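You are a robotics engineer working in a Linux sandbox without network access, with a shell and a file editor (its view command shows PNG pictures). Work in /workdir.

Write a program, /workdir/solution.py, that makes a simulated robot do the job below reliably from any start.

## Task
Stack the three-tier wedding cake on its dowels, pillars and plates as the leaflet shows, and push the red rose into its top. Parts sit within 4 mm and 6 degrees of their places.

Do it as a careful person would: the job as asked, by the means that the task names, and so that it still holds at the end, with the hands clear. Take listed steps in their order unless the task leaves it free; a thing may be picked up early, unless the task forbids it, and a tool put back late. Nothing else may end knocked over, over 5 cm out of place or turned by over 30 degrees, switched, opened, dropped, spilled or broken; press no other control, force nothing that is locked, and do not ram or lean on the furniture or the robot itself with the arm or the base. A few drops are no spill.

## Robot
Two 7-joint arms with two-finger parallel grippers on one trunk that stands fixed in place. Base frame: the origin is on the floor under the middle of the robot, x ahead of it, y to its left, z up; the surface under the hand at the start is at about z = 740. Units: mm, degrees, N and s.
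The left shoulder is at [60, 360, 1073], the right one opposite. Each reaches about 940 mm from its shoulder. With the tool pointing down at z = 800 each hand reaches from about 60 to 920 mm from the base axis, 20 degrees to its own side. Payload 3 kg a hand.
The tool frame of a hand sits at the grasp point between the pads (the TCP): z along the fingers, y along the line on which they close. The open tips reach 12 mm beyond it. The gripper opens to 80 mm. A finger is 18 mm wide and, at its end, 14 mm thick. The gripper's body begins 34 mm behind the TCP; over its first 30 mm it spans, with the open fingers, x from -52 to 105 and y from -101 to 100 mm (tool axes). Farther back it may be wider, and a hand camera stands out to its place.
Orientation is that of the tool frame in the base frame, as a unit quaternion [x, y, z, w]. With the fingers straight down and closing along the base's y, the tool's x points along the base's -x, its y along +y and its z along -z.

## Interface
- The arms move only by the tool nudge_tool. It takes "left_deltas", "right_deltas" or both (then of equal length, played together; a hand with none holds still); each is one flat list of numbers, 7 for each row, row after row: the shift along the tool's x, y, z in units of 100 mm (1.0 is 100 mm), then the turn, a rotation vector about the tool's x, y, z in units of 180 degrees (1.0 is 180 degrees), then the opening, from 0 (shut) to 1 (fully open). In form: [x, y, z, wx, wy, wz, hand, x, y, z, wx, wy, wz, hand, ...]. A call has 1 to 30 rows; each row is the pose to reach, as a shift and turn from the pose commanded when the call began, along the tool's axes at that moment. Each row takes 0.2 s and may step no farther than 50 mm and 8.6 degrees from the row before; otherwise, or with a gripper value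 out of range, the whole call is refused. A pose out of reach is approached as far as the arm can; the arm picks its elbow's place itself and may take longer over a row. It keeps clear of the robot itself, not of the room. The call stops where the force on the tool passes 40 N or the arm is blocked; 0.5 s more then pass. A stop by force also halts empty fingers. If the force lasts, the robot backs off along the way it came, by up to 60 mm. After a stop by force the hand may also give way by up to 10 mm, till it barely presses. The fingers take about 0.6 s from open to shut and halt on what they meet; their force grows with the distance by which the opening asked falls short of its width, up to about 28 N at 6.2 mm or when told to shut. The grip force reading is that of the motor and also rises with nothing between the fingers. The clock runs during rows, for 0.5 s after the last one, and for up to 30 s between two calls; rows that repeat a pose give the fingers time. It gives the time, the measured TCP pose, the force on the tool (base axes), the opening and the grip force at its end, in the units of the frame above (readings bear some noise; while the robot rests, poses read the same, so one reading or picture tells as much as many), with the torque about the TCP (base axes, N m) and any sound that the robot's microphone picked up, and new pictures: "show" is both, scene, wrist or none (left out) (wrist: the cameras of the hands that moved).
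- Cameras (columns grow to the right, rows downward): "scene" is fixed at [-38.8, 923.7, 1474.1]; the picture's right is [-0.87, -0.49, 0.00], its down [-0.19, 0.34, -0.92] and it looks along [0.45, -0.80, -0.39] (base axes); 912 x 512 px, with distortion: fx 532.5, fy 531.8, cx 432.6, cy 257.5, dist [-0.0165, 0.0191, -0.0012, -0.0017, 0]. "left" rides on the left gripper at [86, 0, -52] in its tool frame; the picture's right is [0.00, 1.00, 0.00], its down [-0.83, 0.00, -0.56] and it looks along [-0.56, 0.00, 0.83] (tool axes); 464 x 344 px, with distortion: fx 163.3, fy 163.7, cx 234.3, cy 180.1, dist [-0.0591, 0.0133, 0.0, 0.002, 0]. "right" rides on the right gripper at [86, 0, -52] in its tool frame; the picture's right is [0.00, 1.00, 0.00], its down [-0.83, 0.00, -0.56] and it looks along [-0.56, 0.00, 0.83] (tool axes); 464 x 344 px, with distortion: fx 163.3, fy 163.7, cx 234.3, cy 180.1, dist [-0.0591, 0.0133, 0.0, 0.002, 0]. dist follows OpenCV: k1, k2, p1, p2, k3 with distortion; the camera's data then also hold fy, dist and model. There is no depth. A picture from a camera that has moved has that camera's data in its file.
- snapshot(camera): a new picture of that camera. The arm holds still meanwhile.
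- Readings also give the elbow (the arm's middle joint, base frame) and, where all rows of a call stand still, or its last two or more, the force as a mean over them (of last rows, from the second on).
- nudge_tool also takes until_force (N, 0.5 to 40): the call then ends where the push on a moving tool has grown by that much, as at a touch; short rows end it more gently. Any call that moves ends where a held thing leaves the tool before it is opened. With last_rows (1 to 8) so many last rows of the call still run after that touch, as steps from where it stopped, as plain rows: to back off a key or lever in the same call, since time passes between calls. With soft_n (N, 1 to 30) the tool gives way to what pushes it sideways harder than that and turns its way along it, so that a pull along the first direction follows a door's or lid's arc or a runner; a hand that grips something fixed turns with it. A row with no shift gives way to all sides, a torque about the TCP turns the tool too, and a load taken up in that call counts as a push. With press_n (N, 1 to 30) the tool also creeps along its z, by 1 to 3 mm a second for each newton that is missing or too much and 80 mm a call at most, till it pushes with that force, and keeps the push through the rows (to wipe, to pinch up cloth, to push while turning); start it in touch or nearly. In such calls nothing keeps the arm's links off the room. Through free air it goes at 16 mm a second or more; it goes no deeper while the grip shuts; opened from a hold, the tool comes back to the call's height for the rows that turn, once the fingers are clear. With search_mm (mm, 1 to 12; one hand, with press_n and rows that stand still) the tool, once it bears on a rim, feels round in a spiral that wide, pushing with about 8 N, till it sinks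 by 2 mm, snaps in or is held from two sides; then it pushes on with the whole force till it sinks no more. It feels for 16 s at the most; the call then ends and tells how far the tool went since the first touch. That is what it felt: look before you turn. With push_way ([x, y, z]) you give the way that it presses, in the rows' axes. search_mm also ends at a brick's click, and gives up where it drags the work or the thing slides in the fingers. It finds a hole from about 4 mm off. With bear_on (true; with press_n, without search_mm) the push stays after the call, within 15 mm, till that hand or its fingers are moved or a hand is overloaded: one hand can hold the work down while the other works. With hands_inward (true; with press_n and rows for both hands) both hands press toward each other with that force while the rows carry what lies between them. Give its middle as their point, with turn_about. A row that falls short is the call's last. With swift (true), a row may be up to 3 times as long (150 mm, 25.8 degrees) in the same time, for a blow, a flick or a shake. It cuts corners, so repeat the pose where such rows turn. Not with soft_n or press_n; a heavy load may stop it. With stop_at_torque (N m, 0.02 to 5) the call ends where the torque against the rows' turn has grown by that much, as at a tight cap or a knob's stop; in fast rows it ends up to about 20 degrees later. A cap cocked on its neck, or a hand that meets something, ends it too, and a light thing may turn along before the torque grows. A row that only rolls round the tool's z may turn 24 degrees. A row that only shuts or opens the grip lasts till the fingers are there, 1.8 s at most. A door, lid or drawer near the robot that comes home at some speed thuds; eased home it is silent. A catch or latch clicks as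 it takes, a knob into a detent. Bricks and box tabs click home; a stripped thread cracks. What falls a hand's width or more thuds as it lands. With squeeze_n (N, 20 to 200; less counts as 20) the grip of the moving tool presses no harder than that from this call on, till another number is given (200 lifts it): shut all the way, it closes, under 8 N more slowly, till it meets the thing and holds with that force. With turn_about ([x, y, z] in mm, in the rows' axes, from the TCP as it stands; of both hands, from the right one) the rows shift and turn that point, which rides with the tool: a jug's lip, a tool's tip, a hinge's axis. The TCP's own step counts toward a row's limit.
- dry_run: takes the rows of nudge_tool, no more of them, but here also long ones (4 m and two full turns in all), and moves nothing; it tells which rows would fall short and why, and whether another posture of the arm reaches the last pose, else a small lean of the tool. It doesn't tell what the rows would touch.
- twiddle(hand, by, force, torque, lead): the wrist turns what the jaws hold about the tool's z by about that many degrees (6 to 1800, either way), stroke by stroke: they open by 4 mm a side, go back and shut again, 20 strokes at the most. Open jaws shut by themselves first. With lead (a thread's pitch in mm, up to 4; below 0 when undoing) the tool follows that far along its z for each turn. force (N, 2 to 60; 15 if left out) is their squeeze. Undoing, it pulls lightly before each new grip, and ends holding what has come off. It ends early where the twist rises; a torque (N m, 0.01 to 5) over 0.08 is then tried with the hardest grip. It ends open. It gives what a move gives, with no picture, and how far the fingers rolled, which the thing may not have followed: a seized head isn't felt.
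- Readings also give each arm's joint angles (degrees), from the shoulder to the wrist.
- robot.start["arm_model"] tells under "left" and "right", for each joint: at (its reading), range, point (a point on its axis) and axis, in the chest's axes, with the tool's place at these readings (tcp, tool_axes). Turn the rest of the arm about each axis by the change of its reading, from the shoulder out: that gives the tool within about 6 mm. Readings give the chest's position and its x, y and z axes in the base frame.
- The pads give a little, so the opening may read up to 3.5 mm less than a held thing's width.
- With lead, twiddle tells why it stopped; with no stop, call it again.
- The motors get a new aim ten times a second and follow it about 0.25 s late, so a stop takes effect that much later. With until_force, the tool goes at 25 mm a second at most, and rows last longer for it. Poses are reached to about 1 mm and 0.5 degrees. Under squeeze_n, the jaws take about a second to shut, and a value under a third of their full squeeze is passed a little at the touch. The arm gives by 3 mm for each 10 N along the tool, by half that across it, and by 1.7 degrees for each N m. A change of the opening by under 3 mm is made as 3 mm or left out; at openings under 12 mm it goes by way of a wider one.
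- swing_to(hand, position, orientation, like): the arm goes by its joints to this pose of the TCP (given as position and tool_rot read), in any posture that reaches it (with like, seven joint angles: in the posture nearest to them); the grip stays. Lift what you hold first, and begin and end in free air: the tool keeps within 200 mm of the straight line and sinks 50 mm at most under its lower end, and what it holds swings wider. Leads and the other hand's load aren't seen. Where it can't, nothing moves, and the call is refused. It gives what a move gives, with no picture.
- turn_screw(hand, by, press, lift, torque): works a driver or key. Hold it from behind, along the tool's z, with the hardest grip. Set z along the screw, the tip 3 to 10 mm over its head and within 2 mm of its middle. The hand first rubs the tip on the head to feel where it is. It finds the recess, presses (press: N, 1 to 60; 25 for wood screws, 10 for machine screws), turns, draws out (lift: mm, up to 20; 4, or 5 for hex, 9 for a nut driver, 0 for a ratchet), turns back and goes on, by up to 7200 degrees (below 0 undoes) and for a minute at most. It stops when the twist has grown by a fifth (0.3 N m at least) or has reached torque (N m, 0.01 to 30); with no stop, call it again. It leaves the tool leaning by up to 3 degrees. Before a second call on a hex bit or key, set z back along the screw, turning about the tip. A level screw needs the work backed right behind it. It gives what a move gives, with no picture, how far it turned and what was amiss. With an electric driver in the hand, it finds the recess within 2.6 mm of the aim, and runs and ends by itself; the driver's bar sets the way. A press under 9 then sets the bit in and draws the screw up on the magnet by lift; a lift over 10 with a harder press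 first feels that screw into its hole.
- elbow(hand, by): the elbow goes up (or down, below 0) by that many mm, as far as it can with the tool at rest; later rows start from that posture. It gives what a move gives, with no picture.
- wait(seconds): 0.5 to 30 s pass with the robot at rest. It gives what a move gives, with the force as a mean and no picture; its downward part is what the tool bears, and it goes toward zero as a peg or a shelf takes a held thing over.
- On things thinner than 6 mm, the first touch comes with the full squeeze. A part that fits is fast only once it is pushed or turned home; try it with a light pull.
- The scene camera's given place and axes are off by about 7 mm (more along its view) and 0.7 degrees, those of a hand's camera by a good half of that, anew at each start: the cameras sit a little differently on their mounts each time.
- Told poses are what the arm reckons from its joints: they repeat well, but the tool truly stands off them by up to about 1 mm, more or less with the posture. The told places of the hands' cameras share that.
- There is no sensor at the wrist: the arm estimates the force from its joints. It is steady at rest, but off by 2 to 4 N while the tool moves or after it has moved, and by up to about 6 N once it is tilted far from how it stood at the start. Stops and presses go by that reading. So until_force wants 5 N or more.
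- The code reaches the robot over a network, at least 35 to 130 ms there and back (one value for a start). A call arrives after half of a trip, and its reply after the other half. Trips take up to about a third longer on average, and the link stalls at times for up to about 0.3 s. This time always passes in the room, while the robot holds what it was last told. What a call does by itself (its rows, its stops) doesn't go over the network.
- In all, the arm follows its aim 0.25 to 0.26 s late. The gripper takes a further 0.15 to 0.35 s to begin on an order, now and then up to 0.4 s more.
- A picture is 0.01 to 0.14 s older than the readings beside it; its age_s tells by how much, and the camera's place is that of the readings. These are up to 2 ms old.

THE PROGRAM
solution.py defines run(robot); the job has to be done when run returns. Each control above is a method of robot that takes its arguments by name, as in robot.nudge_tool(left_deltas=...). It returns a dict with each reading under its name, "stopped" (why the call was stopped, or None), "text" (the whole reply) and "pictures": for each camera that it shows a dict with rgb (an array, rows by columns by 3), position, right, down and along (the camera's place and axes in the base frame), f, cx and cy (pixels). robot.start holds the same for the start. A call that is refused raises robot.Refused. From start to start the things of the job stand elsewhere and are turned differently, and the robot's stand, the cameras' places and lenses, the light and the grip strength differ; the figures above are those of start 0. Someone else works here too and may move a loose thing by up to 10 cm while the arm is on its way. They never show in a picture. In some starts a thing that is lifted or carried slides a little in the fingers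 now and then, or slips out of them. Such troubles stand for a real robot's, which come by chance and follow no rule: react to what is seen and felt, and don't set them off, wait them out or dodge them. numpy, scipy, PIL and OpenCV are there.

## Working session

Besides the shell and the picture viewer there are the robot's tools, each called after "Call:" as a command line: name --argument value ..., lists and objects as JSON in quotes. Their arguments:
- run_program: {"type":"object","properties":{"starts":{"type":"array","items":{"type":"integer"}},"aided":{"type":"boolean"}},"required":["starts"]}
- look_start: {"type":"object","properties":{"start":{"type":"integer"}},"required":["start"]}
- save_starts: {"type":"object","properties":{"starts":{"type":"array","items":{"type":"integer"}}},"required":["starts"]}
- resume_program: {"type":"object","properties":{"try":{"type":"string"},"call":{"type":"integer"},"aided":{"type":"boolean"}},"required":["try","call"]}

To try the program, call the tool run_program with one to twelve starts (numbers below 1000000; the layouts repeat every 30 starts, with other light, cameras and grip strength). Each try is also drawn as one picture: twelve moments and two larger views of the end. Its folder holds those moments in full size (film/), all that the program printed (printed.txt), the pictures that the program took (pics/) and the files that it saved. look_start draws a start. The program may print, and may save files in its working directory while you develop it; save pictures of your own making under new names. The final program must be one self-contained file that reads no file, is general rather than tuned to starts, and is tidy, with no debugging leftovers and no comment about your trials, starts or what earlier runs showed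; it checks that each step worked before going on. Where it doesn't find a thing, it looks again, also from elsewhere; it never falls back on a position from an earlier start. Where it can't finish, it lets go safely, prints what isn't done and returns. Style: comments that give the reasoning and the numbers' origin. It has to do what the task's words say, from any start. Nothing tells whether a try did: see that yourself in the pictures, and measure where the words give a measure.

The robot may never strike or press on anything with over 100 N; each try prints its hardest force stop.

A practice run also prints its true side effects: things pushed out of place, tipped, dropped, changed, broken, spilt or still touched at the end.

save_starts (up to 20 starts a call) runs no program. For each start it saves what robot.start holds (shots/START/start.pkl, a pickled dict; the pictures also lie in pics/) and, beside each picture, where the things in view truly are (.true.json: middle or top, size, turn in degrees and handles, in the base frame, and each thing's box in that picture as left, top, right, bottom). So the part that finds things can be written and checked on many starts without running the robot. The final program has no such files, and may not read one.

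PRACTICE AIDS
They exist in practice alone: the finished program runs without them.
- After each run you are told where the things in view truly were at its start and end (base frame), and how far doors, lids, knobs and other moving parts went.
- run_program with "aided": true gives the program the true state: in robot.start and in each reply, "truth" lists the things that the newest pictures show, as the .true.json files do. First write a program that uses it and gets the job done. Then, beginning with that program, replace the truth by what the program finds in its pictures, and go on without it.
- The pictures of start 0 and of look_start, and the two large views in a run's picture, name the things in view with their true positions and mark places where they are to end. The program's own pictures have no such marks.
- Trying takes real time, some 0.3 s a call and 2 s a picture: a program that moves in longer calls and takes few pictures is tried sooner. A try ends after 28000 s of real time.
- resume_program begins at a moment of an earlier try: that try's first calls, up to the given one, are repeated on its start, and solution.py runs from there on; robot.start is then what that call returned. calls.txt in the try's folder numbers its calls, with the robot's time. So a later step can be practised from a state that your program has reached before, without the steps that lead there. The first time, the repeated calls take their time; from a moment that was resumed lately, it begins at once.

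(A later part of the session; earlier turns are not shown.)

View /workdir/runs/051_start106/film.png

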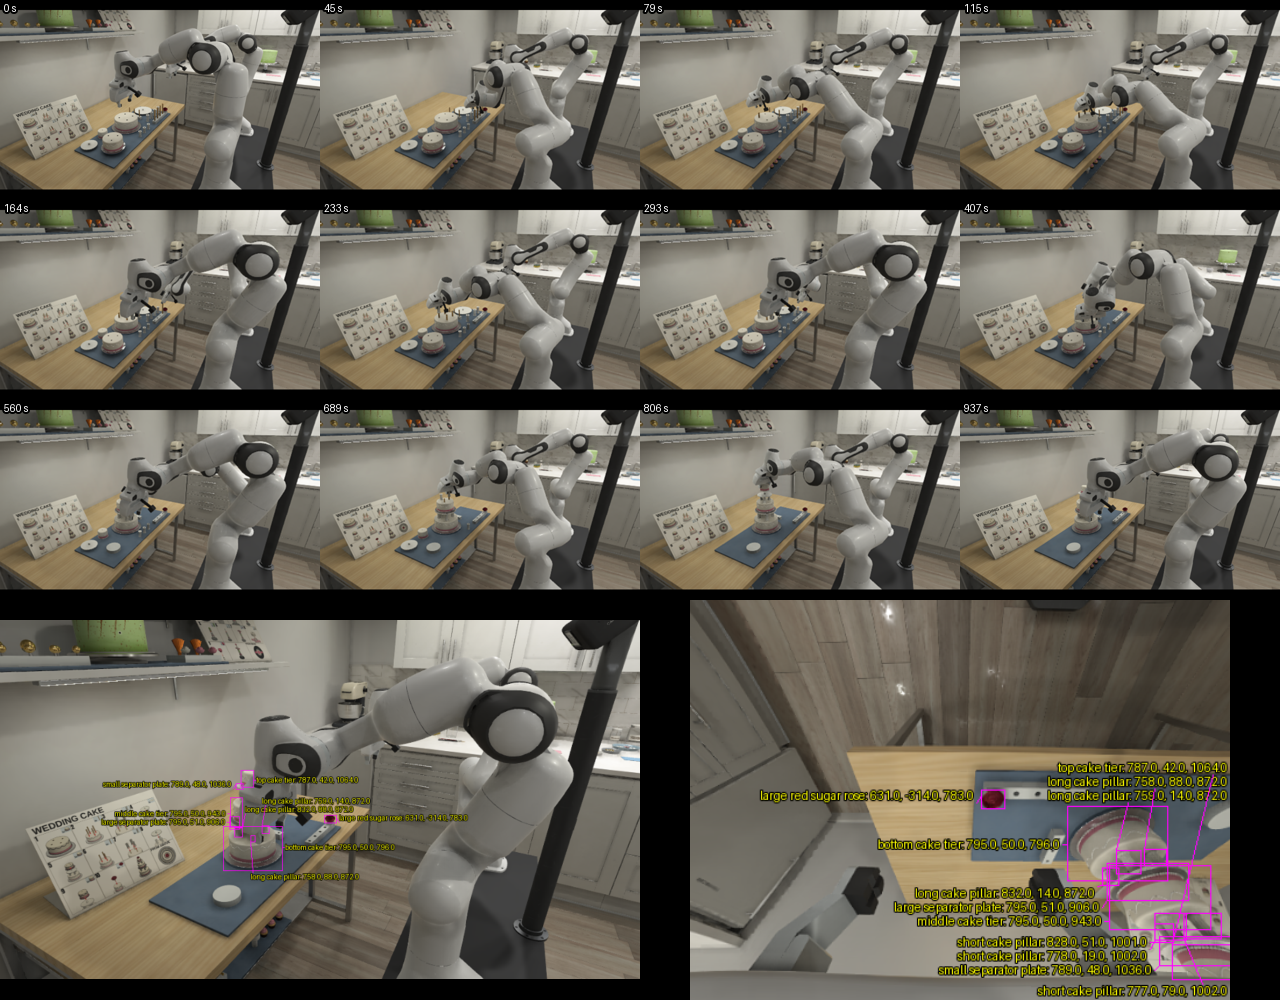

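```bash
cd /workdir && sed -n 330,760p solution.py
```

```text
def bore(radius, drop=0.0, at=np.zeros(3)):
    """The mouth of a hole in something white. Its dark begins 0.9 mm down the chamfer."""
    return rim("white", -1, radius, drop + 0.9, at)


def flanks(layer, sign, radius, drops, at=np.zeros(3), weight=1.0):
    return Edge("flanks", layer, sign, radius, np.linspace(*drops, 12), at, weight)


def foot(layer, sign, radius, drop, at=np.zeros(3), weight=1.0):
    return Edge("foot", layer, sign, radius, np.array([drop]), at, weight)


def ball(layer, sign, radius, drop):
    """The outline of a ball that is only SQUAT times as high as it is wide."""
    return Edge("ball", layer, sign, radius, np.array([drop]), np.zeros(3), 1.0)


def support(view, edges, places, blur=2.0, strong=0.25):
    """How well the picture shows these edges with the part's top at each of the places, up to 1.

    The layer is compared blur mm inside and outside each edge; a step of "strong" counts nearly in
    full. Opposite points must agree, so that the border of something bigger counts for little.
    """
    if len(places) > 2000:
        return np.concatenate([support(view, edges, half, blur, strong) for half in np.array_split(places, 2)])
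    place, axes = view.pose()

    def local(vectors):
        """In the camera's axes, with the three coordinates first."""
        return (vectors @ axes).T.astype(np.float32, order="C")

    total, tops, up = 0.0, local(places - place)[:, None], local(UP)[:, None, None]
    for edge in edges:
        axis = tops + local(edge.at - edge.drops[:, None] * UP)[..., None]
        pixel = np.linalg.norm(axis, axis=0) / view.FOCAL
        span = np.minimum(np.maximum(blur, 1.7 * pixel), 0.9 * float(edge.radius))
        radius, ahead = float(edge.radius), 0
        sight = axis[:, :1]
        level = sight - up * (up * sight).sum(0)
        far = np.maximum(np.linalg.norm(level, axis=0), 1.0)
        out = np.cross(level, up, axis=0) / far
        if edge.shape == "rim":
            count = 8 if radius < 20 else 20
            out = local(ring(2 * count, 1, 0)[:count])[..., None]
        elif edge.shape == "flanks":
            # The flanks lie across the line of sight, and a little wider than the radius from close by.
            radius = radius / np.sqrt(1 - np.minimum(radius / far, 0.7) ** 2)
        elif edge.shape == "foot":
            angles = np.radians(np.float32([[8], [24], [40], [56]]))
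            out, ahead = out * np.sin(angles), -level / far * np.cos(angles)
        else:
            sight = sight / np.linalg.norm(sight, axis=0)
            height = np.sqrt(SQUAT ** 2 + (1 - SQUAT ** 2) * (up * sight).sum(0) ** 2)
            angles = np.linspace(0, np.pi, 16, endpoint=False, dtype=np.float32)[:, None]
            out = out * np.cos(angles) + height * np.cross(out, sight, axis=0) * np.sin(angles)
        steps = [view.sample(edge.layer, *axis + (radius - span) * way)
                 - view.sample(edge.layer, *axis + (radius + span) * way) for way in (ahead + out, ahead - out)]
        a, b = np.tanh(np.nan_to_num(steps) * (edge.sign / strong))
        total = total + edge.weight * ((a + b) / 2 - abs(a - b) / 4).mean(0)
    return total / sum(edge.weight for edge in edges)


def grid(middle, halves, step):
    axes = [step * np.arange(-round(half / step), round(half / step) + 1) for half in halves]
    return np.stack(np.meshgrid(*axes, indexing="ij"), -1).reshape(-1, len(halves)) + middle


def refine(views, edges, near, within=6.0, height=0.0):
    """The best place within so many mm, also up and down by "height", and its support in the last view."""
    best = np.array(near, float)
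    for half, step, blur, strong in ((within, 1.0, 2.0, 0.25), (2.0, 0.5, 0.0, 0.6), (0.45, 0.15, 0.0, 0.6)):
        places = grid(best, (half, half, min(half, height)), step)
        best = places[np.argmax(sum(support(view, edges, places, blur, strong) for view in views))]
    return best, support(views[-1], edges, best[None])[0]


def hole_pattern(view, holes, z):
    """Middle and turn of a tier whose top is at z, if three of its holes show; else None."""
    points = view.at_height(view.dots(), z)
    half = np.pi / holes.count
    for a, b in permutations(points, 2):
        if abs(apart(a, b) - 2 * holes.ring * np.sin(half)) < 6:
            middle = (a + b) / 2 + holes.ring * np.cos(half) * heading(bearing(b - a) + 90)
            yaw = bearing(a - middle)
            if sum(apart(points, middle + at).min() < 6 for at in ring(holes.count, holes.ring, yaw)) >= 3:
                return middle, yaw
    return None


def pad_marks(views, within):
    """Where the two pads show, within so many pixels of where they should. Averaging blurs all else."""
    grey = np.log(20 + np.mean([view.grey for view in views], 0))
    view, marks = views[0], []
    shifts = grid(0, (within, within), within / 50)[:, None]
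    for side in (-1, 1):
        corners = view.tcp + PAD * [1, side, 1] @ view.tool.T
        seen, contrast = view.project(corners), 0
        for a, b in zip(seen, seen[1:]):
            out = np.array([a[1] - b[1], b[0] - a[0]]) / np.linalg.norm(b - a)
            out *= 1.2 * np.sign(out @ (a - seen.mean(0)))
            along = shifts + np.linspace(a, b, 8)[1:-1]
            outside, inside = (map_coordinates(grey, (along + step).T[::-1], order=1) for step in (out, -out))
            contrast += np.sqrt(np.linalg.norm(b - a)) * (outside - inside).mean(0)
        marks.append((view, corners.mean(0), view.project(corners.mean(0)) + shifts[np.argmax(contrast), 0]))
    return marks


def calibrate(hand, views, tiers):
    """Fits the camera's seat on its mount, and the tiers' places, to the pads and holes in the views.

    The told seat is off by some 4 mm and 0.4 degrees, which is more than a dowel's hole forgives.
    The pads tie the camera to the fingers, and the holes, seen from several sides, tie it to the
    table. Returns whether enough holes were seen and all agree.
    """
    def holes(poses):
        return np.vstack([pose[:3] + ring(tier.kind.holes.count, tier.kind.holes.ring, pose[3])
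                          for tier, pose in zip(tiers, poses.reshape(-1, 4))])

    def errors(x):
        places = holes(x[6:])
        pixels = [view.project(places[i], x[:6]) - dot for view, i, dot in seen]
        pixels += [view.project(place, x[:6]) - mark for view, place, mark in marks]
        # Each term is divided by its likely size; a dot's middle is good to 0.3 pixels.
        return np.r_[np.ravel(pixels) / 0.3, x[:3] / 2.5, x[3:6] / 0.4, (x[6:] - guess) / 30]

    guess = np.ravel([[*tier.place, tier.yaw] for tier in tiers])
    x = np.r_[hand.mount, guess]
    dots = [view.dots() for view in views]
    # 26 pixels are 11 mm at the pads. The second round starts from the first one's result.
    for within in (26, 4):
        marks = pad_marks(views, within)
        seen = [(view, i, dot) for view, some in zip(views, dots) for i, pixel in enumerate(view.project(holes(x[6:])))
                for dot in some if np.linalg.norm(dot - pixel) < within]
        fit = least_squares(errors, x, loss="soft_l1")
        x, hand.mount = fit.x, fit.x[:6]
    for tier, pose in zip(tiers, x[6:].reshape(-1, 4)):
        tier.place, tier.yaw = pose[:3], pose[3]
    return len(seen) >= 7 and np.abs(fit.fun[:2 * len(seen) + 4]).mean() < 1.5


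# ----------------------------------------------------------------------------------------- parts

# The parts' sizes, as measured on them. top: height of its top over the mat as it is laid out;
# shape: cylinders that enclose it, as drop and radius; grip: how far under its top the TCP goes;
# width: what the fingers close on; edges: how it looks; least: the support that counts as seen.
class Kind(namedtuple("Kind", "name count top length shape grip width edges least holes", defaults=[None] * 5)):
    @property
    def radius(self):
        return max(radius for _, radius in self.shape)


# A tier's holes, what goes into and onto them, and how far a dowel that is home sticks out.
Holes = namedtuple("Holes", "count ring bore dowel pillar plate stick_out")

TABLE, MAT, RACK = 740.0, 10.0, 28.0  # the table's told height; the mat on it; the racks on the mat
STAND = 46.0  # the radius of the stand on which the middle tier waits
BOSS, PLATE = 14.0, 5.0  # a plate's boss and the plate itself, from the pillars up

# The upper part of a long dowel counts for more, since that is what a short one lacks. The dark gap
# around a dowel's foot looks like wood, which makes the foot 1 mm wider.
LONG_DOWEL = Kind("long dowel", 4, 124, 120, [(0, 6)], 10, 12,
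                  [flanks("wood", 1, 6, (3, 38), weight=1.5), flanks("wood", 1, 6, (40, 92)),
                   foot("wood", 1, 7, 96)], 0.55)
SHORT_DOWEL = Kind("short dowel", 3, 90, 86, [(0, 4.5)], 9, 9,
                   [flanks("wood", 1, 4.5, (3, 58), weight=2), foot("wood", 1, 5.5, 62)], 0.55)
LONG_PILLAR = Kind("long pillar", 4, 60, 60, [(0, 14)], 12, 25.5,
                   [bore(6.9), rim("white", 1, 14, 0.7), flanks("warm", 1, 11.5, (10, 50))], 0.35)
SHORT_PILLAR = Kind("short pillar", 3, 45, 45, [(0, 11.5)], 12, 21,
                    [bore(5.4), rim("white", 1, 11.5, 0.7), flanks("warm", 1, 9.3, (8, 38))], 0.35)
# The fingertips reach 15 mm under the TCP, so they take all of a boss with the TCP just above it.
LARGE_PLATE = Kind("large plate", 1, 30, 30, [(BOSS, 82), (0, 7)], -1.5, 14,
                   [rim("white", 1, 81, BOSS), flanks("white", -1, 6.5, (4, 12), weight=0.3)], 0.35)
SMALL_PLATE = Kind("small plate", 1, 30, 30, [(BOSS, 54), (0, 7)], -1.5, 14,
                   [rim("white", 1, 53.5, BOSS), flanks("white", -1, 6.5, (4, 12), weight=0.3)], 0.35)
# The top tier is taken as deep as the palm allows. In the fingers, its pink ribbon shows its height.
ROSE_HOLE = bore(2.5)
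TOP_TIER = Kind("top tier", 1, 55.5, 55.5, [(0, 34)], 17, 66, [ROSE_HOLE, rim("white", 1, 32, 3)], 0.45)
RIBBON, RIBBON_FLANKS = [foot("red", -1, 33, 39.5), foot("red", 1, 33, 50.5)], flanks("red", 1, 33, (42, 48))
# The rose is taken so high that the fingertips stay 7 mm off the cake when its head is home.
ROSE = Kind("rose", 1, 63, 60, [(0, 23)], 11, 44, [ball("red", 1, 23, 18.5)], 0.5)
ROSE_HEAD, ROSE_STEM = 33.0, [flanks("white", -1, 2, (45, 55))]
BOTTOM_TIER = Kind("bottom tier", 1, 92, 92, [(0, 91), (88, 115)],
                   holes=Holes(4, 52, 6.3, LONG_DOWEL, LONG_PILLAR, LARGE_PLATE, 45))
MIDDLE_TIER = Kind("middle tier", 1, 94, 72, [(0, 65), (68, 76.5)],
                   holes=Holes(3, 34, 4.7, SHORT_DOWEL, SHORT_PILLAR, SMALL_PLATE, 30))
BOARD = [foot("white", 1, MIDDLE_TIER.radius, 69)]
# The order in which they are sought: the plainest first, since what is found keeps the others out.
LOOSE_KINDS = [LONG_DOWEL, SHORT_DOWEL, LONG_PILLAR, SHORT_PILLAR, LARGE_PLATE, SMALL_PLATE, TOP_TIER, ROSE]


def half_chord(kind):
    """How far from a round part's middle the two spread fingers of the fork meet its rim."""
    return np.sqrt(kind.radius ** 2 - (FORK_GAP / 2) ** 2)


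class Part:
    def __init__(self, kind, place, yaw=0.0):
        self.kind, self.place, self.yaw = kind, place, yaw  # place: the middle of its top
        self.loose = True
        self.filled = {}  # of a tier: the kind of part that stands uppermost at each hole

    def posts(self):
        return [(*self.place[:2], self.place[2] - drop, radius) for drop, radius in self.kind.shape]

    def holes(self):
        return ring(self.kind.holes.count, self.kind.holes.ring, self.yaw)

    def edges_at(self, index, kind):
        """Of a tier: what shows with that kind at this hole. A pillar is white on white but for its bore."""
        holes, at = self.kind.holes, self.holes()[index]
        if kind is holes.dowel:
            return [flanks("wood", 1, kind.radius, (4 - holes.stick_out, -3), at, 0.6),
                    foot("wood", 1, holes.bore, 0, at, 0.4)]
        if kind is holes.pillar:
            return [kind.edges[0]._replace(at=at + kind.length * UP)]
        return [bore(holes.bore, at=at)]

    def edges(self):
        """Of a tier: what shows at all its holes, as they are filled."""
        return [edge for index in range(self.kind.holes.count) for edge in self.edges_at(index, self.filled.get(index))]


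# ------------------------------------------------------------------------------------------- job

YAWS = np.arange(-90, 91, 7.5)
HOVER = 18.0  # from this high a held part leaves the camera a view of its hole
# Where to feel for a hole, along the hand's heading and across it. The chamfers take up 2 mm, and
# the fingers centre a part across, so the error along the heading is the likely one.
FEEL = [(0, 0), (1.8, 0), (-1.8, 0), (0, 1.8), (0, -1.8), (3.6, 0), (-3.6, 0),
        (2.4, 2.4), (-2.4, -2.4), (2.4, -2.4), (-2.4, 2.4)]
SAG = np.array([0.6, 0.0, 0.0])  # by so much the outstretched arm sets things down beyond its aim
# TCP, yaw, lean and roll from which the left hand sees its half of the table; the right one mirrors
# them. The first sees the near things from the side, and the last turns the camera for calibration.
STATIONS = [((595, 200, 975), -10, 10, 0), ((696, 246, 950), -10, -8, 0), ((741, 0, 960), -28, 8, 0),
            ((778, 198, 955), -25, 25, -90)]
# Yaw and lean of each hand under the middle tier's board: as nearly facing as both arms reach. The
# board sticks on the left's flatter fingers and slides on the right's, so it keeps its place.
FORK = {"left": (-97, 55), "right": (66, 42)}
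FORK_GAP = 56.0  # wide for a steady seat, yet the fingers still get 9 mm under the board's rim
# The hands do not quite face each other, so the board turns by 3 degrees as it slides off them.
FORK_TWIST = 3.0


class Job:
    def __init__(self, robot):
        self.robot = robot
        self.hands = self.left, self.right = Hand(robot, "left"), Hand(robot, "right")
        self.mat = TABLE + MAT
        self.parts, self.fixtures, self.tiers = [], [], {}
        self.far = 0.0  # how far ahead parts have been found
        self.axis = None  # the bottom tier's middle, as surveyed
        self.way_back = None  # how to set down what the hands hold

    # ------------------------------------------------------------------------------ getting about

    def other(self, hand):
        return self.right if hand is self.left else self.left

    def posts(self):
        """All that is in the way. The leaflet stands behind the parts, so beyond them counts as a wall."""
        wall = [(self.far + 15 + 5000, 0, self.mat + 230, 5000)] if self.far else []
        standing = [part for part in self.parts if part not in (self.left.load, self.right.load)]
        return np.reshape(wall + self.fixtures + [post for part in standing for post in part.posts()], (-1, 4))

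    def travel(self, hand, p, R):
        """Up, across and down, no higher than it takes to clear everything by 20 mm."""
        (p0, R0), posts = hand.aim, self.posts()
        count = 2 + int(apart(p, p0) / 25 + angle_between(R0, R) / 15)
        for z in np.arange(min(p0[2], p[2]), self.mat + 600, 10):
            up, over = hand.drawn_in(lifted(p0, max(p0[2], z)), R0), hand.drawn_in(lifted(p, max(p[2], z)), R)
            if all(hand.room_to_pass(*pose, posts) >= 20 for pose in [up] + between(up, over, count)[::-1]):
                break
        go({hand: [up, over, (p, R)]})

    def park(self, hand):
        """Out to its own side and short of the table's things, with the camera clear of the trunk."""
        spot = np.array([480.0, 380.0 * hand.sign, self.mat + 330])
        if np.linalg.norm(hand.p - spot) > 5:
            self.travel(hand, spot, tool(0, 5))

    def snap(self, hand):
        return View(hand, self.robot.snapshot(camera=hand.side)["pictures"][hand.side])

    def clear_above(self, hand, p, R):
        posts = self.posts()
        while hand.room_to_pass(p, R, posts) < 20:
            p = p + 10 * UP
        return p

    def within_reach(self, hand, p, R):
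        """This pose, raised clear of everything and drawn in towards the shoulder if need be."""
        while hand.spare_reach(self.clear_above(hand, p, R), R) < 5 and apart(p, hand.shoulder) > 400:
            p = p - 15 * heading(hand.natural_yaw(p))
        return self.clear_above(hand, p, R), R

    def look(self, hand, p, R):
        self.travel(hand, self.clear_above(hand, p, R), R)
        return self.snap(hand)

    def watch(self, hand, target):
        """A picture from the hand's own side, level with the target; any nearer, the arms would meet."""
        hand.opening, yaw = 80.0, -45 * hand.sign
        R = tool(yaw, 30)
        return self.look(hand, target - 300 * heading(yaw) - R @ LENS, R)

    # ------------------------------------------------------------------------------------ finding

    def tour(self, hand):
        """Pictures from all the stations, raised where the stack has grown into them."""
        self.park(self.other(hand))
        self.park(hand)
        # Each round leaves the elbow a little lower, which in the end would run the shoulder into its stop.
        hand.read(self.robot.elbow(hand=hand.side, by=200))
        hand.opening, hand.aim, views = 80.0, (hand.p, hand.R), []
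        for (x, y, z), yaw, lean, roll in STATIONS:
            p, R = np.array([x, y * hand.sign, z], float), tool(yaw * hand.sign, lean, roll * hand.sign)
            if hand.spare_reach(self.clear_above(hand, p, R), R) > 0:
                views.append(self.look(hand, p, R))
        return views

    def nearest(self, spot):
        return min(self.hands, key=lambda hand: apart(spot, hand.shoulder))

    def around(self, hand, spot):
        """Pictures of a spot from three sides, high enough to show all within 130 mm of it."""
        self.park(self.other(hand))
        hand.opening, views, yaw = 80.0, [], hand.natural_yaw(spot)
        for side in (-1, 0, 1):
            p, R = spot + 135 * UP + 90 * side * heading(yaw + 90), tool(yaw - 25 * side, 12)
            views.append(self.look(hand, *self.within_reach(hand, p, R)))
        return views

    def spot_tiers(self, views):
        for kind in (BOTTOM_TIER, MIDDLE_TIER):
            found = [seen for seen in (hole_pattern(view, kind.holes, self.mat + kind.top) for view in views) if seen]
            if found and kind.name not in self.tiers:
                # The sighting nearest to all the others is no chance pattern.
                middles = np.array([middle for middle, _ in found])
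                self.tiers[kind.name] = Part(kind, *min(found, key=lambda seen: apart(middles, seen[0]).sum()))
                self.parts.append(self.tiers[kind.name])

    def missing(self, kind):
        return kind.count - sum(part.kind is kind for part in self.parts)

    def spot(self, kind, views, middle, halves):
        """Adds the missing parts of a kind that at least two of the views show in this area."""
        places = grid(lifted(middle, self.mat + kind.top), (*halves, 0), 3.0)
        for part in self.parts:
            places = places[apart(places, part.place) > max(part.kind.radius + kind.radius - 4, 18)]
        fits = np.sort([support(view, kind.edges, places, 2.5) for view in views], 0)[-2:].mean(0)
        while self.missing(kind) and fits.max() > kind.least:
            best = places[np.argmax(fits)]
            fits[apart(places, best) < 2 * kind.radius + 15] = 0
            self.parts.append(Part(kind, best))
            self.far = max(self.far, best[0] + kind.radius)
            if kind.top > kind.length:
                self.fixtures.append((*best[:2], self.mat + RACK, 28))

    def spot_anywhere(self, kind, views):
        """From the table's front edge to the end of the arms' reach."""
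        self.spot(kind, views, np.array([750.0, 0.0]), (200, 480))

    def survey(self):
        self.parts, self.fixtures, self.tiers, self.far, views = [], [], {}, 0.0, []
        for hand in self.hands:
            own = self.tour(hand)
            self.spot_tiers(own)
            tiers = list(self.tiers.values())
            if not tiers:
                raise Setback("no tier shows from the %s" % hand.side)
            if not calibrate(hand, own, tiers):
                own += self.around(hand, min(tiers, key=lambda tier: apart(tier.place, hand.shoulder)).place)
                if not calibrate(hand, own, tiers):
                    raise Setback("the %s camera's pictures do not agree" % hand.side)
            views += own
        if len(self.tiers) < 2:
            raise Setback("a tier is missing")
        for tier in self.tiers.values():
            # A hole's dark begins this far down its chamfer.
            tier.place = tier.place + 0.7 * UP
            self.far = max(self.far, tier.place[0] + tier.kind.radius)
            if tier.kind.top > tier.kind.length:
                self.fixtures.append((*tier.place - tier.kind.length * UP, STAND))
        self.mat = np.mean([tier.place[2] - tier.kind.top for tier in self.tiers.values()])
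        self.axis = self.tiers[BOTTOM_TIER.name].place
        for kind in LOOSE_KINDS:
            self.spot_anywhere(kind, views)

    def search(self, kind, spots=()):
        """Looks for a missing part around these spots, and then all over the table."""
        for spot in spots:
            if self.missing(kind):
                spot = lifted(spot, self.mat + kind.top)
                self.spot(kind, self.around(self.nearest(spot), spot), spot, (130, 130))
        for hand in self.hands:
            if self.missing(kind):
                self.spot_anywhere(kind, self.tour(hand))

    def look_for(self, part, *spots):
        """Forgets where a part was and finds it anew."""
        self.parts.remove(part)
        self.search(part.kind, [part.place, *spots])

    def look_for_tier(self, tier):
        """Finds a tier that has been shoved by up to 110 mm; all that is stacked with it has gone along."""
        views = self.around(self.nearest(tier.place), tier.place)
        place, twist = tier.place, 0.0
        for reach, step, turns in ((110, 2.5, np.arange(-15, 16, 3)), (3, 0.5, np.arange(-2, 2.1, 0.5))):
            places, twists = grid(place, (reach, reach, 0), step), twist + turns
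            turned = [[edge._replace(at=turn(UP, by) @ edge.at) for edge in tier.edges()] for by in twists]
            fits = np.mean([[support(view, edges, places) for edges in turned] for view in views], 0)
            best = np.unravel_index(fits.argmax(), fits.shape)
            twist, place = twists[best[0]], places[best[1]]
        if fits.max() < 0.5:
            raise Setback("the %s is not to be found" % tier.kind.name)
        old = tier.place
        for part in self.parts:
            if apart(part.place, old) < tier.kind.radius:
                part.place, part.yaw = place + turn(UP, twist) @ (part.place - old), part.yaw + twist

    def measure_tier(self, tier, view):
        """Takes a tier's place anew from what stands at its holes, as this posture of the arm sees it."""
        place, fit = refine([view], tier.edges(), tier.place, height=0.5)
        # Two holes at least are in view, and each gives its share of the support.
        if fit * tier.kind.holes.count < 0.8:
            self.let_go()
            self.look_for_tier(tier)
            raise Setback("the %s is no longer where it was" % tier.kind.name)
```

```bash
cd /workdir && sed -n 760,1257p solution.py
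```

```text
            raise Setback("the %s is no longer where it was" % tier.kind.name)
        tier.place = lifted(place, tier.place[2])

    def centre(self, tier):
        """Where to aim at a tier of the stack.

        One view is good to 1 mm and the fits are as loose, which would add up from storey to storey.
        So the aim goes halfway to the surveyed axis, unless the stack has been shoved since.
        """
        pull = lifted(self.axis - tier.place, 0)
        return tier.place + 0.5 * pull * (np.linalg.norm(pull) < 4) - SAG

    # ------------------------------------------------------------------------ picking and placing

    def merits(self, hand, p, lean, gap):
        """How well the hand can work at p with each of the YAWS: room up to 8 mm, reach and posture."""
        posts = self.posts()
        beside = posts[apart(posts, p) > posts[:, 3]]
        merits = np.full(len(YAWS), -100.0)
        for i, yaw in enumerate(YAWS):
            R, off = tool(yaw, lean), abs(yaw - hand.natural_yaw(p))
            spare = min(hand.spare_reach(p, R), hand.spare_reach(p + 110 * UP, R))
            if spare > 0 and off < 62:
                room = min(hand.room(p, R, posts), clearance(hand.fingers(p, R, gap), beside))
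                merits[i] = min(room, 8) + 0.15 * min(spare - 20, 0) + 0.015 * min(spare - 150, 0) - 0.06 * off
        return merits

    def plan(self, kind, seat, turning=0.01):
        """Which loose part, hand, lean and two yaws bring a part's top to this seat best.

        The lean gives the reach and has to stay, or the part would tip. The yaw may change on the
        way, at a cost of "turning" for each degree.
        """
        if not any(part.kind is kind and part.loose for part in self.parts):
            self.search(kind)
        options, yaw_change = [], abs(YAWS[:, None] - YAWS)
        for hand in self.hands:
            for lean in (30, 25, 35):
                there = self.merits(hand, seat - kind.grip * UP, lean, kind.width + 10)
                for part in self.parts:
                    if part.kind is kind and part.loose:
                        here = self.merits(hand, part.place - kind.grip * UP, lean, min(kind.width + 14, 80))[:, None]
                        merit = np.minimum(here, there) + 0.3 * np.maximum(here, there) - turning * yaw_change
                        best = np.unravel_index(merit.argmax(), merit.shape)
                        options.append((merit[best] - 0.1 * abs(lean - 30), part, hand, lean, *YAWS[list(best)]))
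        if not options:
            raise Setback("no %s is to be seen standing on the table" % kind.name)
        merit, *choice = max(options, key=lambda option: option[0])
        if merit < -6:
            raise GiveUp("no hand has the reach and the room for a %s" % kind.name)
        return choice

    def inspect(self, hand, part, lean, yaw):
        """Measures a part from just above, last thing before it is taken.

        A dowel's foot gives its distance; for the other parts a view from the side has to.
        """
        kind, views = part.kind, []
        above = part.place + (55 + 0.5 * kind.radius) * UP
        if kind.edges[-1].shape != "foot":
            sides = [self.within_reach(hand, above + 35 * UP + 75 * side * heading(yaw + 90) + 15 * heading(yaw),
                                       tool(yaw - 20 * side, lean - 15)) for side in (hand.sign, -hand.sign)]
            views.append(self.look(hand, *min(sides, key=lambda pose: pose[0][2])))
        views.append(self.look(hand, above, tool(yaw, lean)))
        place, fit = refine(views, kind.edges, part.place, 8.0)
        if fit < 0.8 * kind.least or apart(place, part.place) > 7:
            self.look_for(part)
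            raise Setback("the %s is no longer where it was" % kind.name)
        part.place = place

    def pick(self, hand, part, lean, yaw):
        kind = part.kind
        self.park(self.other(hand))
        hand.opening = min(kind.width + 14, 80.0)
        self.inspect(hand, part, lean, yaw)
        hand.move(part.place + (TIP + 5) * UP)
        hand.settle()
        # A last look before the fingers go down among the parts. So close, the edges show less well.
        if refine([self.snap(hand)], kind.edges, part.place, 3.0)[1] < 0.6 * kind.least:
            hand.shift(100 * UP)
            self.look_for(part)
            raise Setback("the %s is no longer where it was" % kind.name)
        if not self.lower(hand, part.place[2] - kind.grip):
            # The camera hangs lowest and cannot see under itself; the next attempt avoids that spot.
            lowest = min(BODY @ hand.R.T + hand.p, key=lambda point: point[2])
            self.fixtures.append((*(hand.p + hand.R @ LENS)[:2], lowest[2], 30))
            hand.shift(60 * UP)
            raise Setback("the hand met something on the way down to the %s" % kind.name)
        hand.load, hand.grip, self.way_back = part, kind.grip, lambda: self.put_back(hand, yaw)
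        if kind is TOP_TIER:
            # Cake dents from 7 N on, a squash of 16 mm for this tier, and on something soft the jaws may
            # swing 8 mm past their mark and take a while to come back. A squash of 5 mm carries it.
            for _ in range(4):
                hand.set_opening(kind.width - 5)
        else:
            hand.set_opening(0)
        if not hand.holds():
            raise Setback("the fingers closed on nothing")
        hand.shift(30 * UP, step=10)

    def carry(self, hand, entry, R):
        """Brings the load's underside to hover over the entry."""
        kind = hand.load.kind
        self.travel(hand, entry + (kind.length - hand.grip + HOVER) * UP, R)
        hand.settle()
        if not hand.holds():
            raise Setback("the %s slipped out" % kind.name)

    def lower(self, hand, z):
        """Down to z unless something pushes back. The force reading drifts, so one stop is no proof."""
        p, R = lifted(hand.aim[0], z), hand.aim[1]
        for _ in range(2):
            if not hand.attempt(p, R, step=5, until_force=7):
                return True
        return hand.p[2] - z < 2

    def feel_down(self, hand, z):
        """Down to z in steps of 3 mm, as long as the hand follows.

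        The arm gives by 0.6 mm for each N, so its lag shows a touch far sooner than the force reading
        does, and one step too many presses with less than dents the cake. The cake gives by 1.8 mm for
        each N, though, so a part that misses its hole goes down by 6 to 9 mm before the lag shows.
        """
        lags = [0.0, hand.p[2] - hand.aim[0][2]]
        while hand.aim[0][2] > z + 0.1:
            stopped = hand.attempt(hand.aim[0] - min(3, hand.aim[0][2] - z) * UP, step=1.5, hold=2)
            lags.append(hand.p[2] - hand.aim[0][2])
            # In free air the lag scatters by 0.35 mm.
            if stopped or lags[-1] - np.median(lags[:-1]) > 1.3:
                return False
        return True

    def straighten(self, hand):
        """A dowel that has met the cake may have swung between the fingers, which shows from the side."""
        kind = hand.load.kind
        # Those that are in stick out by 0.4 of their length at most; above them it shows by itself.
        hand.shift(0.4 * kind.length * UP)
        p, R = hand.aim
        drops, swings = np.linspace(25, kind.length - hand.grip - 10, 5), np.arange(-15, 15.1, 0.5)
        view, pivots = self.watch(self.other(hand), p - drops.mean() * UP), grid(p, (2, 2, 0), 0.5)
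        swung = [[flanks("wood", 1, kind.radius, (-5, 5), turn(R[:, 1], swing) @ UP * -drop) for drop in drops]
                 for swing in swings]
        fits = [support(view, edges, pivots, 0.0, 0.6).max() for edges in swung]
        if max(fits) > 0.35:
            hand.move(p, turn(R[:, 1], -swings[np.argmax(fits)]) @ R)

    def seat(self, hand, entry, seat, short=2.0):
        """Feels the load's underside in at the entry, lowers its top to the seat and lets go.

        The fits are loose, so the last millimetres ("short") can be left to the part's own weight.
        """
        part = hand.load
        kind, yaw, start = part.kind, bearing(hand.aim[1][:, 2]), hand.aim[0][2]
        depth = min(14.0, entry[2] + kind.length - seat[2] - short)
        for along, across in FEEL:
            hand.move(lifted(entry + along * heading(yaw) + across * heading(yaw + 90), start), step=10)
            hand.settle()
            if self.feel_down(hand, entry[2] + kind.length - hand.grip - depth):
                break
            # If the cake has not given by 4 mm at least, the part has slid down in the fingers.
            hand.grip = min(hand.grip, entry[2] + kind.length - hand.p[2] - 4)
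            start = entry[2] + kind.length - hand.grip + 5
            hand.move(lifted(hand.aim[0], start))
            if kind in (LONG_DOWEL, SHORT_DOWEL):
                self.straighten(hand)
            elif kind is ROSE:
                entry = self.sight_stem(hand)
        else:
            raise Setback("the %s does not go in" % kind.name)
        if not hand.holds():
            raise Setback("the %s slipped out" % kind.name)
        binds = not self.lower(hand, seat[2] - hand.grip + short)
        if binds:
            # Held a little askew, a part binds. Between slack fingers it rights itself and slides on.
            hand.set_opening(kind.width + 3)
        part.place, part.loose = seat, False
        self.release(hand)
        if binds:
            self.press_home(hand, part)

    def release(self, hand):
        """Opens and rises to where the camera sees the whole part."""
        kind = hand.load.kind
        hand.load = self.way_back = None
        hand.set_opening(kind.width + 10)
        hand.attempt(hand.aim[0] + (hand.grip + 50 + 0.5 * kind.radius) * UP, step=20)

    def press_home(self, hand, part):
        """Shut fingers come down to where the part's top belongs, so they touch it only if it stands proud."""
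        above, opening = hand.aim[0], hand.opening
        hand.set_opening(0)
        self.lower(hand, part.place[2] + TIP + 0.5)
        hand.attempt(above, step=20)
        hand.set_opening(opening)

    def put_back(self, hand, yaw):
        """Returns the load to where it was taken; if it is lost, looks for it."""
        part, lost_at, held = hand.load, hand.p, hand.holds()
        if held:
            R = turn(UP, yaw - bearing(hand.aim[1][:, 2])) @ hand.aim[1]
            self.travel(hand, part.place + (RACK + SLIDE - hand.grip) * UP, R)
            hand.settle()
            self.lower(hand, part.place[2] - hand.grip + 1)
        self.release(hand)
        if not held:
            self.look_for(part, lost_at)

    def confirm(self, hand, part, edges, place, least, within=4.0):
        """Checks that a part is at its seat; if not, presses it home and looks again, also from the sides."""
        def shows(view):
            seen, fit = refine([view], edges, place, within)
            return fit > least and apart(seen, place) < within

        view, (p, R) = self.snap(hand), hand.aim
        if shows(view):
            return view
        self.press_home(hand, part)
        yaw = bearing(R[:, 2])
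        sides = [self.within_reach(hand, p + 50 * side * heading(yaw + 90), tool(yaw - 15 * side, 30))
                 for side in (1, -1)]
        views = list(filter(shows, [self.snap(hand)] + [self.look(hand, *pose) for pose in sides]))
        # A part that has toppled along the line of sight still looks upright from that one side.
        if len(views) >= 2:
            return views[0]
        # It may well be there, only askew, so the hands have to keep clear of the seat all the same.
        self.fixtures += part.posts()
        self.look_for(part)
        if self.missing(part.kind):
            raise GiveUp("the %s is neither at its place nor on the table" % part.kind.name)
        raise Setback("the %s did not stay at its place" % part.kind.name)

    # -------------------------------------------------------------------------------------- steps

    def fit_dowel_or_pillar(self, tier, kind, index):
        if tier.filled.get(index) is kind:
            return
        holes = tier.kind.holes
        entry, top = (0, holes.stick_out) if kind is holes.dowel else (holes.stick_out, kind.length)
        at = tier.holes()[index]
        part, hand, lean, first, yaw = self.plan(kind, tier.place + at + top * UP)
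        self.pick(hand, part, lean, first)
        self.carry(hand, tier.place + at + entry * UP, tool(yaw, lean))
        self.measure_tier(tier, self.snap(hand))
        self.seat(hand, self.centre(tier) + at + entry * UP, self.centre(tier) + at + top * UP)
        view = self.confirm(hand, part, tier.edges_at(index, kind), tier.place, 0.65)
        tier.filled[index] = kind
        self.measure_tier(tier, view)

    def fit_all(self, tier, role):
        """The farthest hole first, so that the camera and the palm never pass over what is done."""
        tier = self.tiers[tier.name]
        kind = getattr(tier.kind.holes, role)
        stock = np.mean([part.place for part in self.parts if part.kind is kind] or [tier.place], 0)
        for index in np.argsort(-apart(tier.place + tier.holes(), self.nearest(stock).shoulder)):
            self.persist(self.fit_dowel_or_pillar, tier, kind, index)

    def peg_yaw(self, view, holes, tips):
        """The turn of the pegs whose tips hang around this point, and its support."""
        yaws = np.arange(0, 360 / holes.count, 0.5)
        places = grid(tips - 2 * UP, (1.5, 1.5, 4.5), 1.5)
        turned = [[flanks("white", -1, 0.75 * holes.bore, (-8, -3), at) for at in ring(holes.count, holes.ring, yaw)]
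                  for yaw in yaws]
        fits = [support(view, edges, places, 0.0, 0.6).max() for edges in turned]
        return yaws[np.argmax(fits)], max(fits)

    def fit_plate(self, tier):
        """The pegs do not show from above, so the other hand watches while this one turns them in line."""
        tier = self.tiers[tier.name]
        holes, kind = tier.kind.holes, tier.kind.holes.plate
        entry = self.centre(tier) + holes.pillar.length * UP
        seat = entry + (PLATE + BOSS) * UP
        part, hand, lean, first, yaw = self.plan(kind, seat, turning=0.2)
        self.pick(hand, part, lean, first)
        self.carry(hand, entry, tool(yaw, lean))
        period, natural = 360 / holes.count, hand.natural_yaw(seat)
        for _ in range(5):
            view = self.watch(self.other(hand), entry + (HOVER + 5) * UP)
            pegs, fit = self.peg_yaw(view, holes, entry + HOVER * UP)
            # Where pegs hide each other, a small turn shows them better.
            error = wrap(tier.yaw - pegs, period) if fit > 0.25 else 15
            # For a large turn, any peg may go to any pillar, so the hand takes the yaw that suits it best.
            yaw = yaw + error if abs(error) < 5 else natural + wrap(yaw + error - natural, period)
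            hand.move(hand.aim[0], tool(yaw, lean))
            if abs(error) < 1.6:
                break
        else:
            raise Setback("the pegs of the %s cannot be made out" % kind.name)
        self.seat(hand, entry, seat)
        self.confirm(hand, part, kind.edges, seat, 0.2)

    def placed(self, kind):
        return next(part for part in self.parts if part.kind is kind)

    def fork_pose(self, hand, middle, depth, twist=0.0, aside=0.0):
        """The hand with its fingertips "depth" inside the board's rim and their upper edge at middle's height.

        The hand is upturned, so that its camera is above the fingers and out of the table's way.
        """
        yaw, lean = np.add(FORK[hand.side], (twist, 0))
        R = tool(yaw, lean, 180)
        return middle + (depth - half_chord(MIDDLE_TIER)) * heading(yaw) + aside * heading(yaw + 90) - R @ [9, 0, 12], R

    def fork(self, middles, shift, depth, step, twist=0.0):
        """Both hands to where their sloping fingers bear the board's rim, shifted from these places."""
        slopes = {hand: np.tan(np.radians(FORK[hand.side][1])) for hand in self.hands}
        go({hand: [self.fork_pose(hand, middle + shift - depth / slopes[hand] * UP, depth, twist)]
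            for hand, middle in middles.items()}, step=step)

    def enter_fork(self, tier, plate):
        """Turns both hands over beside the tier; returns where each one's camera has the board's middle."""
        self.park(self.right)
        self.way_back, middles = self.leave_fork, {}
        for hand in self.hands:
            yaw, lean = FORK[hand.side]
            hand.opening = FORK_GAP
            p, R = self.fork_pose(hand, tier.place + 40 * UP, -15)
            # The camera sweeps round with the roll, so it is done high up and away from the tier.
            self.travel(hand, lifted(p - 65 * heading(yaw), self.mat + 270), tool(yaw, lean))
            hand.roll(-180 * hand.sign)
            if hand is self.left:
                # This hand sets the board's place, and it measures both ends of the way with the same errors.
                view = self.look(hand, *self.fork_pose(hand, plate.place + 60 * UP, -15))
                place, fit = refine([view], LARGE_PLATE.edges, plate.place, 4.0)
                if fit < 0.8 * LARGE_PLATE.least:
                    self.let_go()
                    self.look_for_tier(self.tiers[BOTTOM_TIER.name])
                    raise Setback("the large plate is no longer where it was")
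                plate.place = place
            self.measure_tier(tier, self.look(hand, p, R))
            middles[hand] = tier.place - MIDDLE_TIER.length * UP
        return middles

    def carry_on_fork(self, tier, middles, way):
        """Slides the fingers under the board, which overhangs its stand, and brings it over the boss."""
        trail = []

        def stage(*move):
            trail.append(move)
            self.fork(middles, *move)

        def retrace():
            while trail:
                self.fork(middles, *trail.pop())
            self.leave_fork()

        # Each stage: the board's shift, the fingers' depth under its rim, and the length of a row.
        self.way_back = retrace
        stage(23 * UP, -6, 25)
        stage(-7 * UP, -6, 8)
        stage(0 * UP, 8, 4)
        stage(14 * UP, 9, 3)
        # From this close the holes are out of view, but the board's rim shows well against the mat.
        if refine([self.snap(self.left)], BOARD, tier.place + 12 * UP, 3.0)[1] < 0.6:
            raise Setback("the middle tier does not ride on the fingers")
        # At 41 mm over the plate the fingertips pass its rim with room to spare; at 23 mm the socket is
        # just above the boss.
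        stage(78 * UP, 9, 10)
        stage((way[2] + 41) * UP, 9, 15)
        stage(way + 41 * UP, 9, 15)
        stage(way + 23 * UP, 9, 5, FORK_TWIST)
        self.way_back = self.leave_fork

    def slip_off_fork(self, seats):
        """One hand after the other backs out, 1.5 mm over the plate, and the board slides down its fingers.

        The right hand goes first, so that the left holds the board in place while the boss enters. The
        right also edges aside, which offsets the push of its slanting fingers across the left's line.
        """
        overhang = half_chord(LARGE_PLATE) - half_chord(MIDDLE_TIER)
        for hand in (self.right, self.left):
            lean = np.radians(FORK[hand.side][1])
            for depth, step in ((7, 1.5), (5, 1.5), (3, 1.5), (1, 1.5), (-3, 1.5), (-20, 8)):
                # The finger, 18 mm wide, stands on its lower edge over the plate or leans over its rim.
                rise = 1.5 + min(18 * np.sin(lean), (overhang + max(depth, -3)) * np.tan(lean))
                aside = min(3.0, 0.5 * (9 - depth)) if hand is self.right else 0.0
                p, R = self.fork_pose(hand, seats[hand] + rise * UP, depth, FORK_TWIST, aside)
                hand.attempt(p, R, step=step, hold=2)
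        play({hand: [self.fork_pose(hand, seat + 125 * UP, -40)] for hand, seat in seats.items()})

    def leave_fork(self):
        """Turns the hands back, high up on their own sides, where the wrists have the range for it."""
        for hand in self.hands:
            if (hand.R @ LENS)[2] > 60:
                spot = np.array([640.0, 200.0 * hand.sign, self.mat + 340])
                self.travel(hand, spot, tool(0.8 * FORK[hand.side][0], 46, 180))
                hand.roll(180 * hand.sign)
            self.park(hand)
        self.way_back = None

    def sits(self, tier, views):
        """Whether a view shows the tier's holes where they belong; if so, takes its place and turn from it."""
        for view in views:
            seen = hole_pattern(view, tier.kind.holes, tier.place[2])
            if seen and apart(seen[0], tier.place) < 4:
                tier.place, tier.yaw = seen
                return True
        return False

    def fit_middle_tier(self):
        tier, plate = self.tiers[MIDDLE_TIER.name], self.placed(LARGE_PLATE)
        if not tier.loose:
            return
        middles = self.enter_fork(tier, plate)
        way = plate.place - BOSS * UP - middles[self.left]
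        self.carry_on_fork(tier, middles, way)
        self.slip_off_fork({hand: middle + way for hand, middle in middles.items()})
        tier.place, tier.loose = middles[self.left] + way + MIDDLE_TIER.length * UP, False
        views = [self.snap(hand) for hand in self.hands]
        self.leave_fork()
        if not self.sits(tier, views) and not self.sits(tier, self.around(self.left, tier.place)):
            raise GiveUp("the middle tier does not sit on its boss")

    def fit_top_tier(self):
        plate = self.placed(SMALL_PLATE)
        seat = plate.place + (TOP_TIER.length - BOSS) * UP
        part, hand, lean, first, yaw = self.plan(TOP_TIER, seat, turning=0.2)
        self.pick(hand, part, lean, first)
        self.carry(hand, plate.place, tool(yaw, lean))
        # So light a grip gives way before a touch is felt, so the picture has to tell of a slide.
        tops = grid(hand.p + (TOP_TIER.grip - 5) * UP, (0, 0, SLIDE), 0.5)
        fits = support(self.snap(hand), RIBBON, tops, 3.0)
        if fits.max() < 0.25:
            raise Setback("the top tier does not show in the fingers")
        hand.grip = tops[fits.argmax(), 2] - hand.p[2]
        self.seat(hand, plate.place, seat)
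        self.confirm(hand, part, [ROSE_HOLE], seat, 0.5)

    def sight_stem(self, hand):
        """Where to aim the rose, whose round head lets the stem tip in the fingers.

        Stem and tier are measured in the same two pictures, so the cameras' errors drop out. The hole
        is seen at too flat an angle to give its distance; the ribbon, seen from the side, gives that.
        """
        tier, held = self.placed(TOP_TIER), hand.p + ROSE.grip * UP
        views = [self.watch(self.other(hand), tier.place + HOVER * UP), self.snap(hand)]
        hole, _ = refine(views, [ROSE_HOLE, RIBBON_FLANKS], tier.place, height=3.0)
        if support(views[1], [ROSE_HOLE], hole[None]) < 0.4:
            raise Setback("the hole in the top tier does not show")
        tier.place = lifted(hole, tier.place[2])
        stem, _ = refine(views, ROSE_STEM, held, 8.0)
        return tier.place - (stem - held) * all(support(view, ROSE_STEM, stem[None]) > 0.35 for view in views)

    def fit_rose(self):
        tier = self.placed(TOP_TIER)
        part, hand, lean, first, yaw = self.plan(ROSE, tier.place + ROSE_HEAD * UP)
        self.pick(hand, part, lean, first)
        self.carry(hand, tier.place, tool(yaw, lean))
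        entry = self.sight_stem(hand)
        # The head is pushed 2 mm beyond its seat, to which the tier yields with about 1 N.
        self.seat(hand, entry, tier.place + ROSE_HEAD * UP, short=-2.0)
        # The petals make no true ball, which puts their outline up to 3 mm off.
        self.confirm(hand, part, ROSE.edges, part.place, 0.3, within=6.5)

    def persist(self, step, *args):
        for _ in range(5):
            try:
                self.let_go()
                return step(*args)
            except (Setback, self.robot.Refused) as trouble:
                print("Setback: %s" % trouble)
        raise GiveUp("five attempts failed")

    def let_go(self):
        if self.way_back:
            self.way_back()

    def stand_back(self):
        """Sets down whatever is held and takes both hands away from the cake."""
        for action, *args in ((self.let_go,), (self.park, self.left), (self.park, self.right)):
            try:
                action(*args)
            except (Setback, self.robot.Refused) as trouble:
                print("Setback: %s" % trouble)

    def steps(self):
        return [("survey of the table", self.persist, self.survey),
                ("long dowels", self.fit_all, BOTTOM_TIER, "dowel"),
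                ("long pillars", self.fit_all, BOTTOM_TIER, "pillar"),
                ("large plate", self.persist, self.fit_plate, BOTTOM_TIER),
                ("middle tier", self.persist, self.fit_middle_tier),
                ("short dowels", self.fit_all, MIDDLE_TIER, "dowel"),
                ("short pillars", self.fit_all, MIDDLE_TIER, "pillar"),
                ("small plate", self.persist, self.fit_plate, MIDDLE_TIER),
                ("top tier", self.persist, self.fit_top_tier),
                ("rose", self.persist, self.fit_rose)]


def run(robot):
    job = Job(robot)
    steps = job.steps()
    for number, (name, step, *args) in enumerate(steps):
        try:
            step(*args)
        except Exception as trouble:  # whatever it is, the hands still have to come clear
            print("Gave up: %s. Not done: %s." % (trouble, ", ".join(name for name, *_ in steps[number:])))
            break
        print("Done: %s" % name)
    job.stand_back()
```

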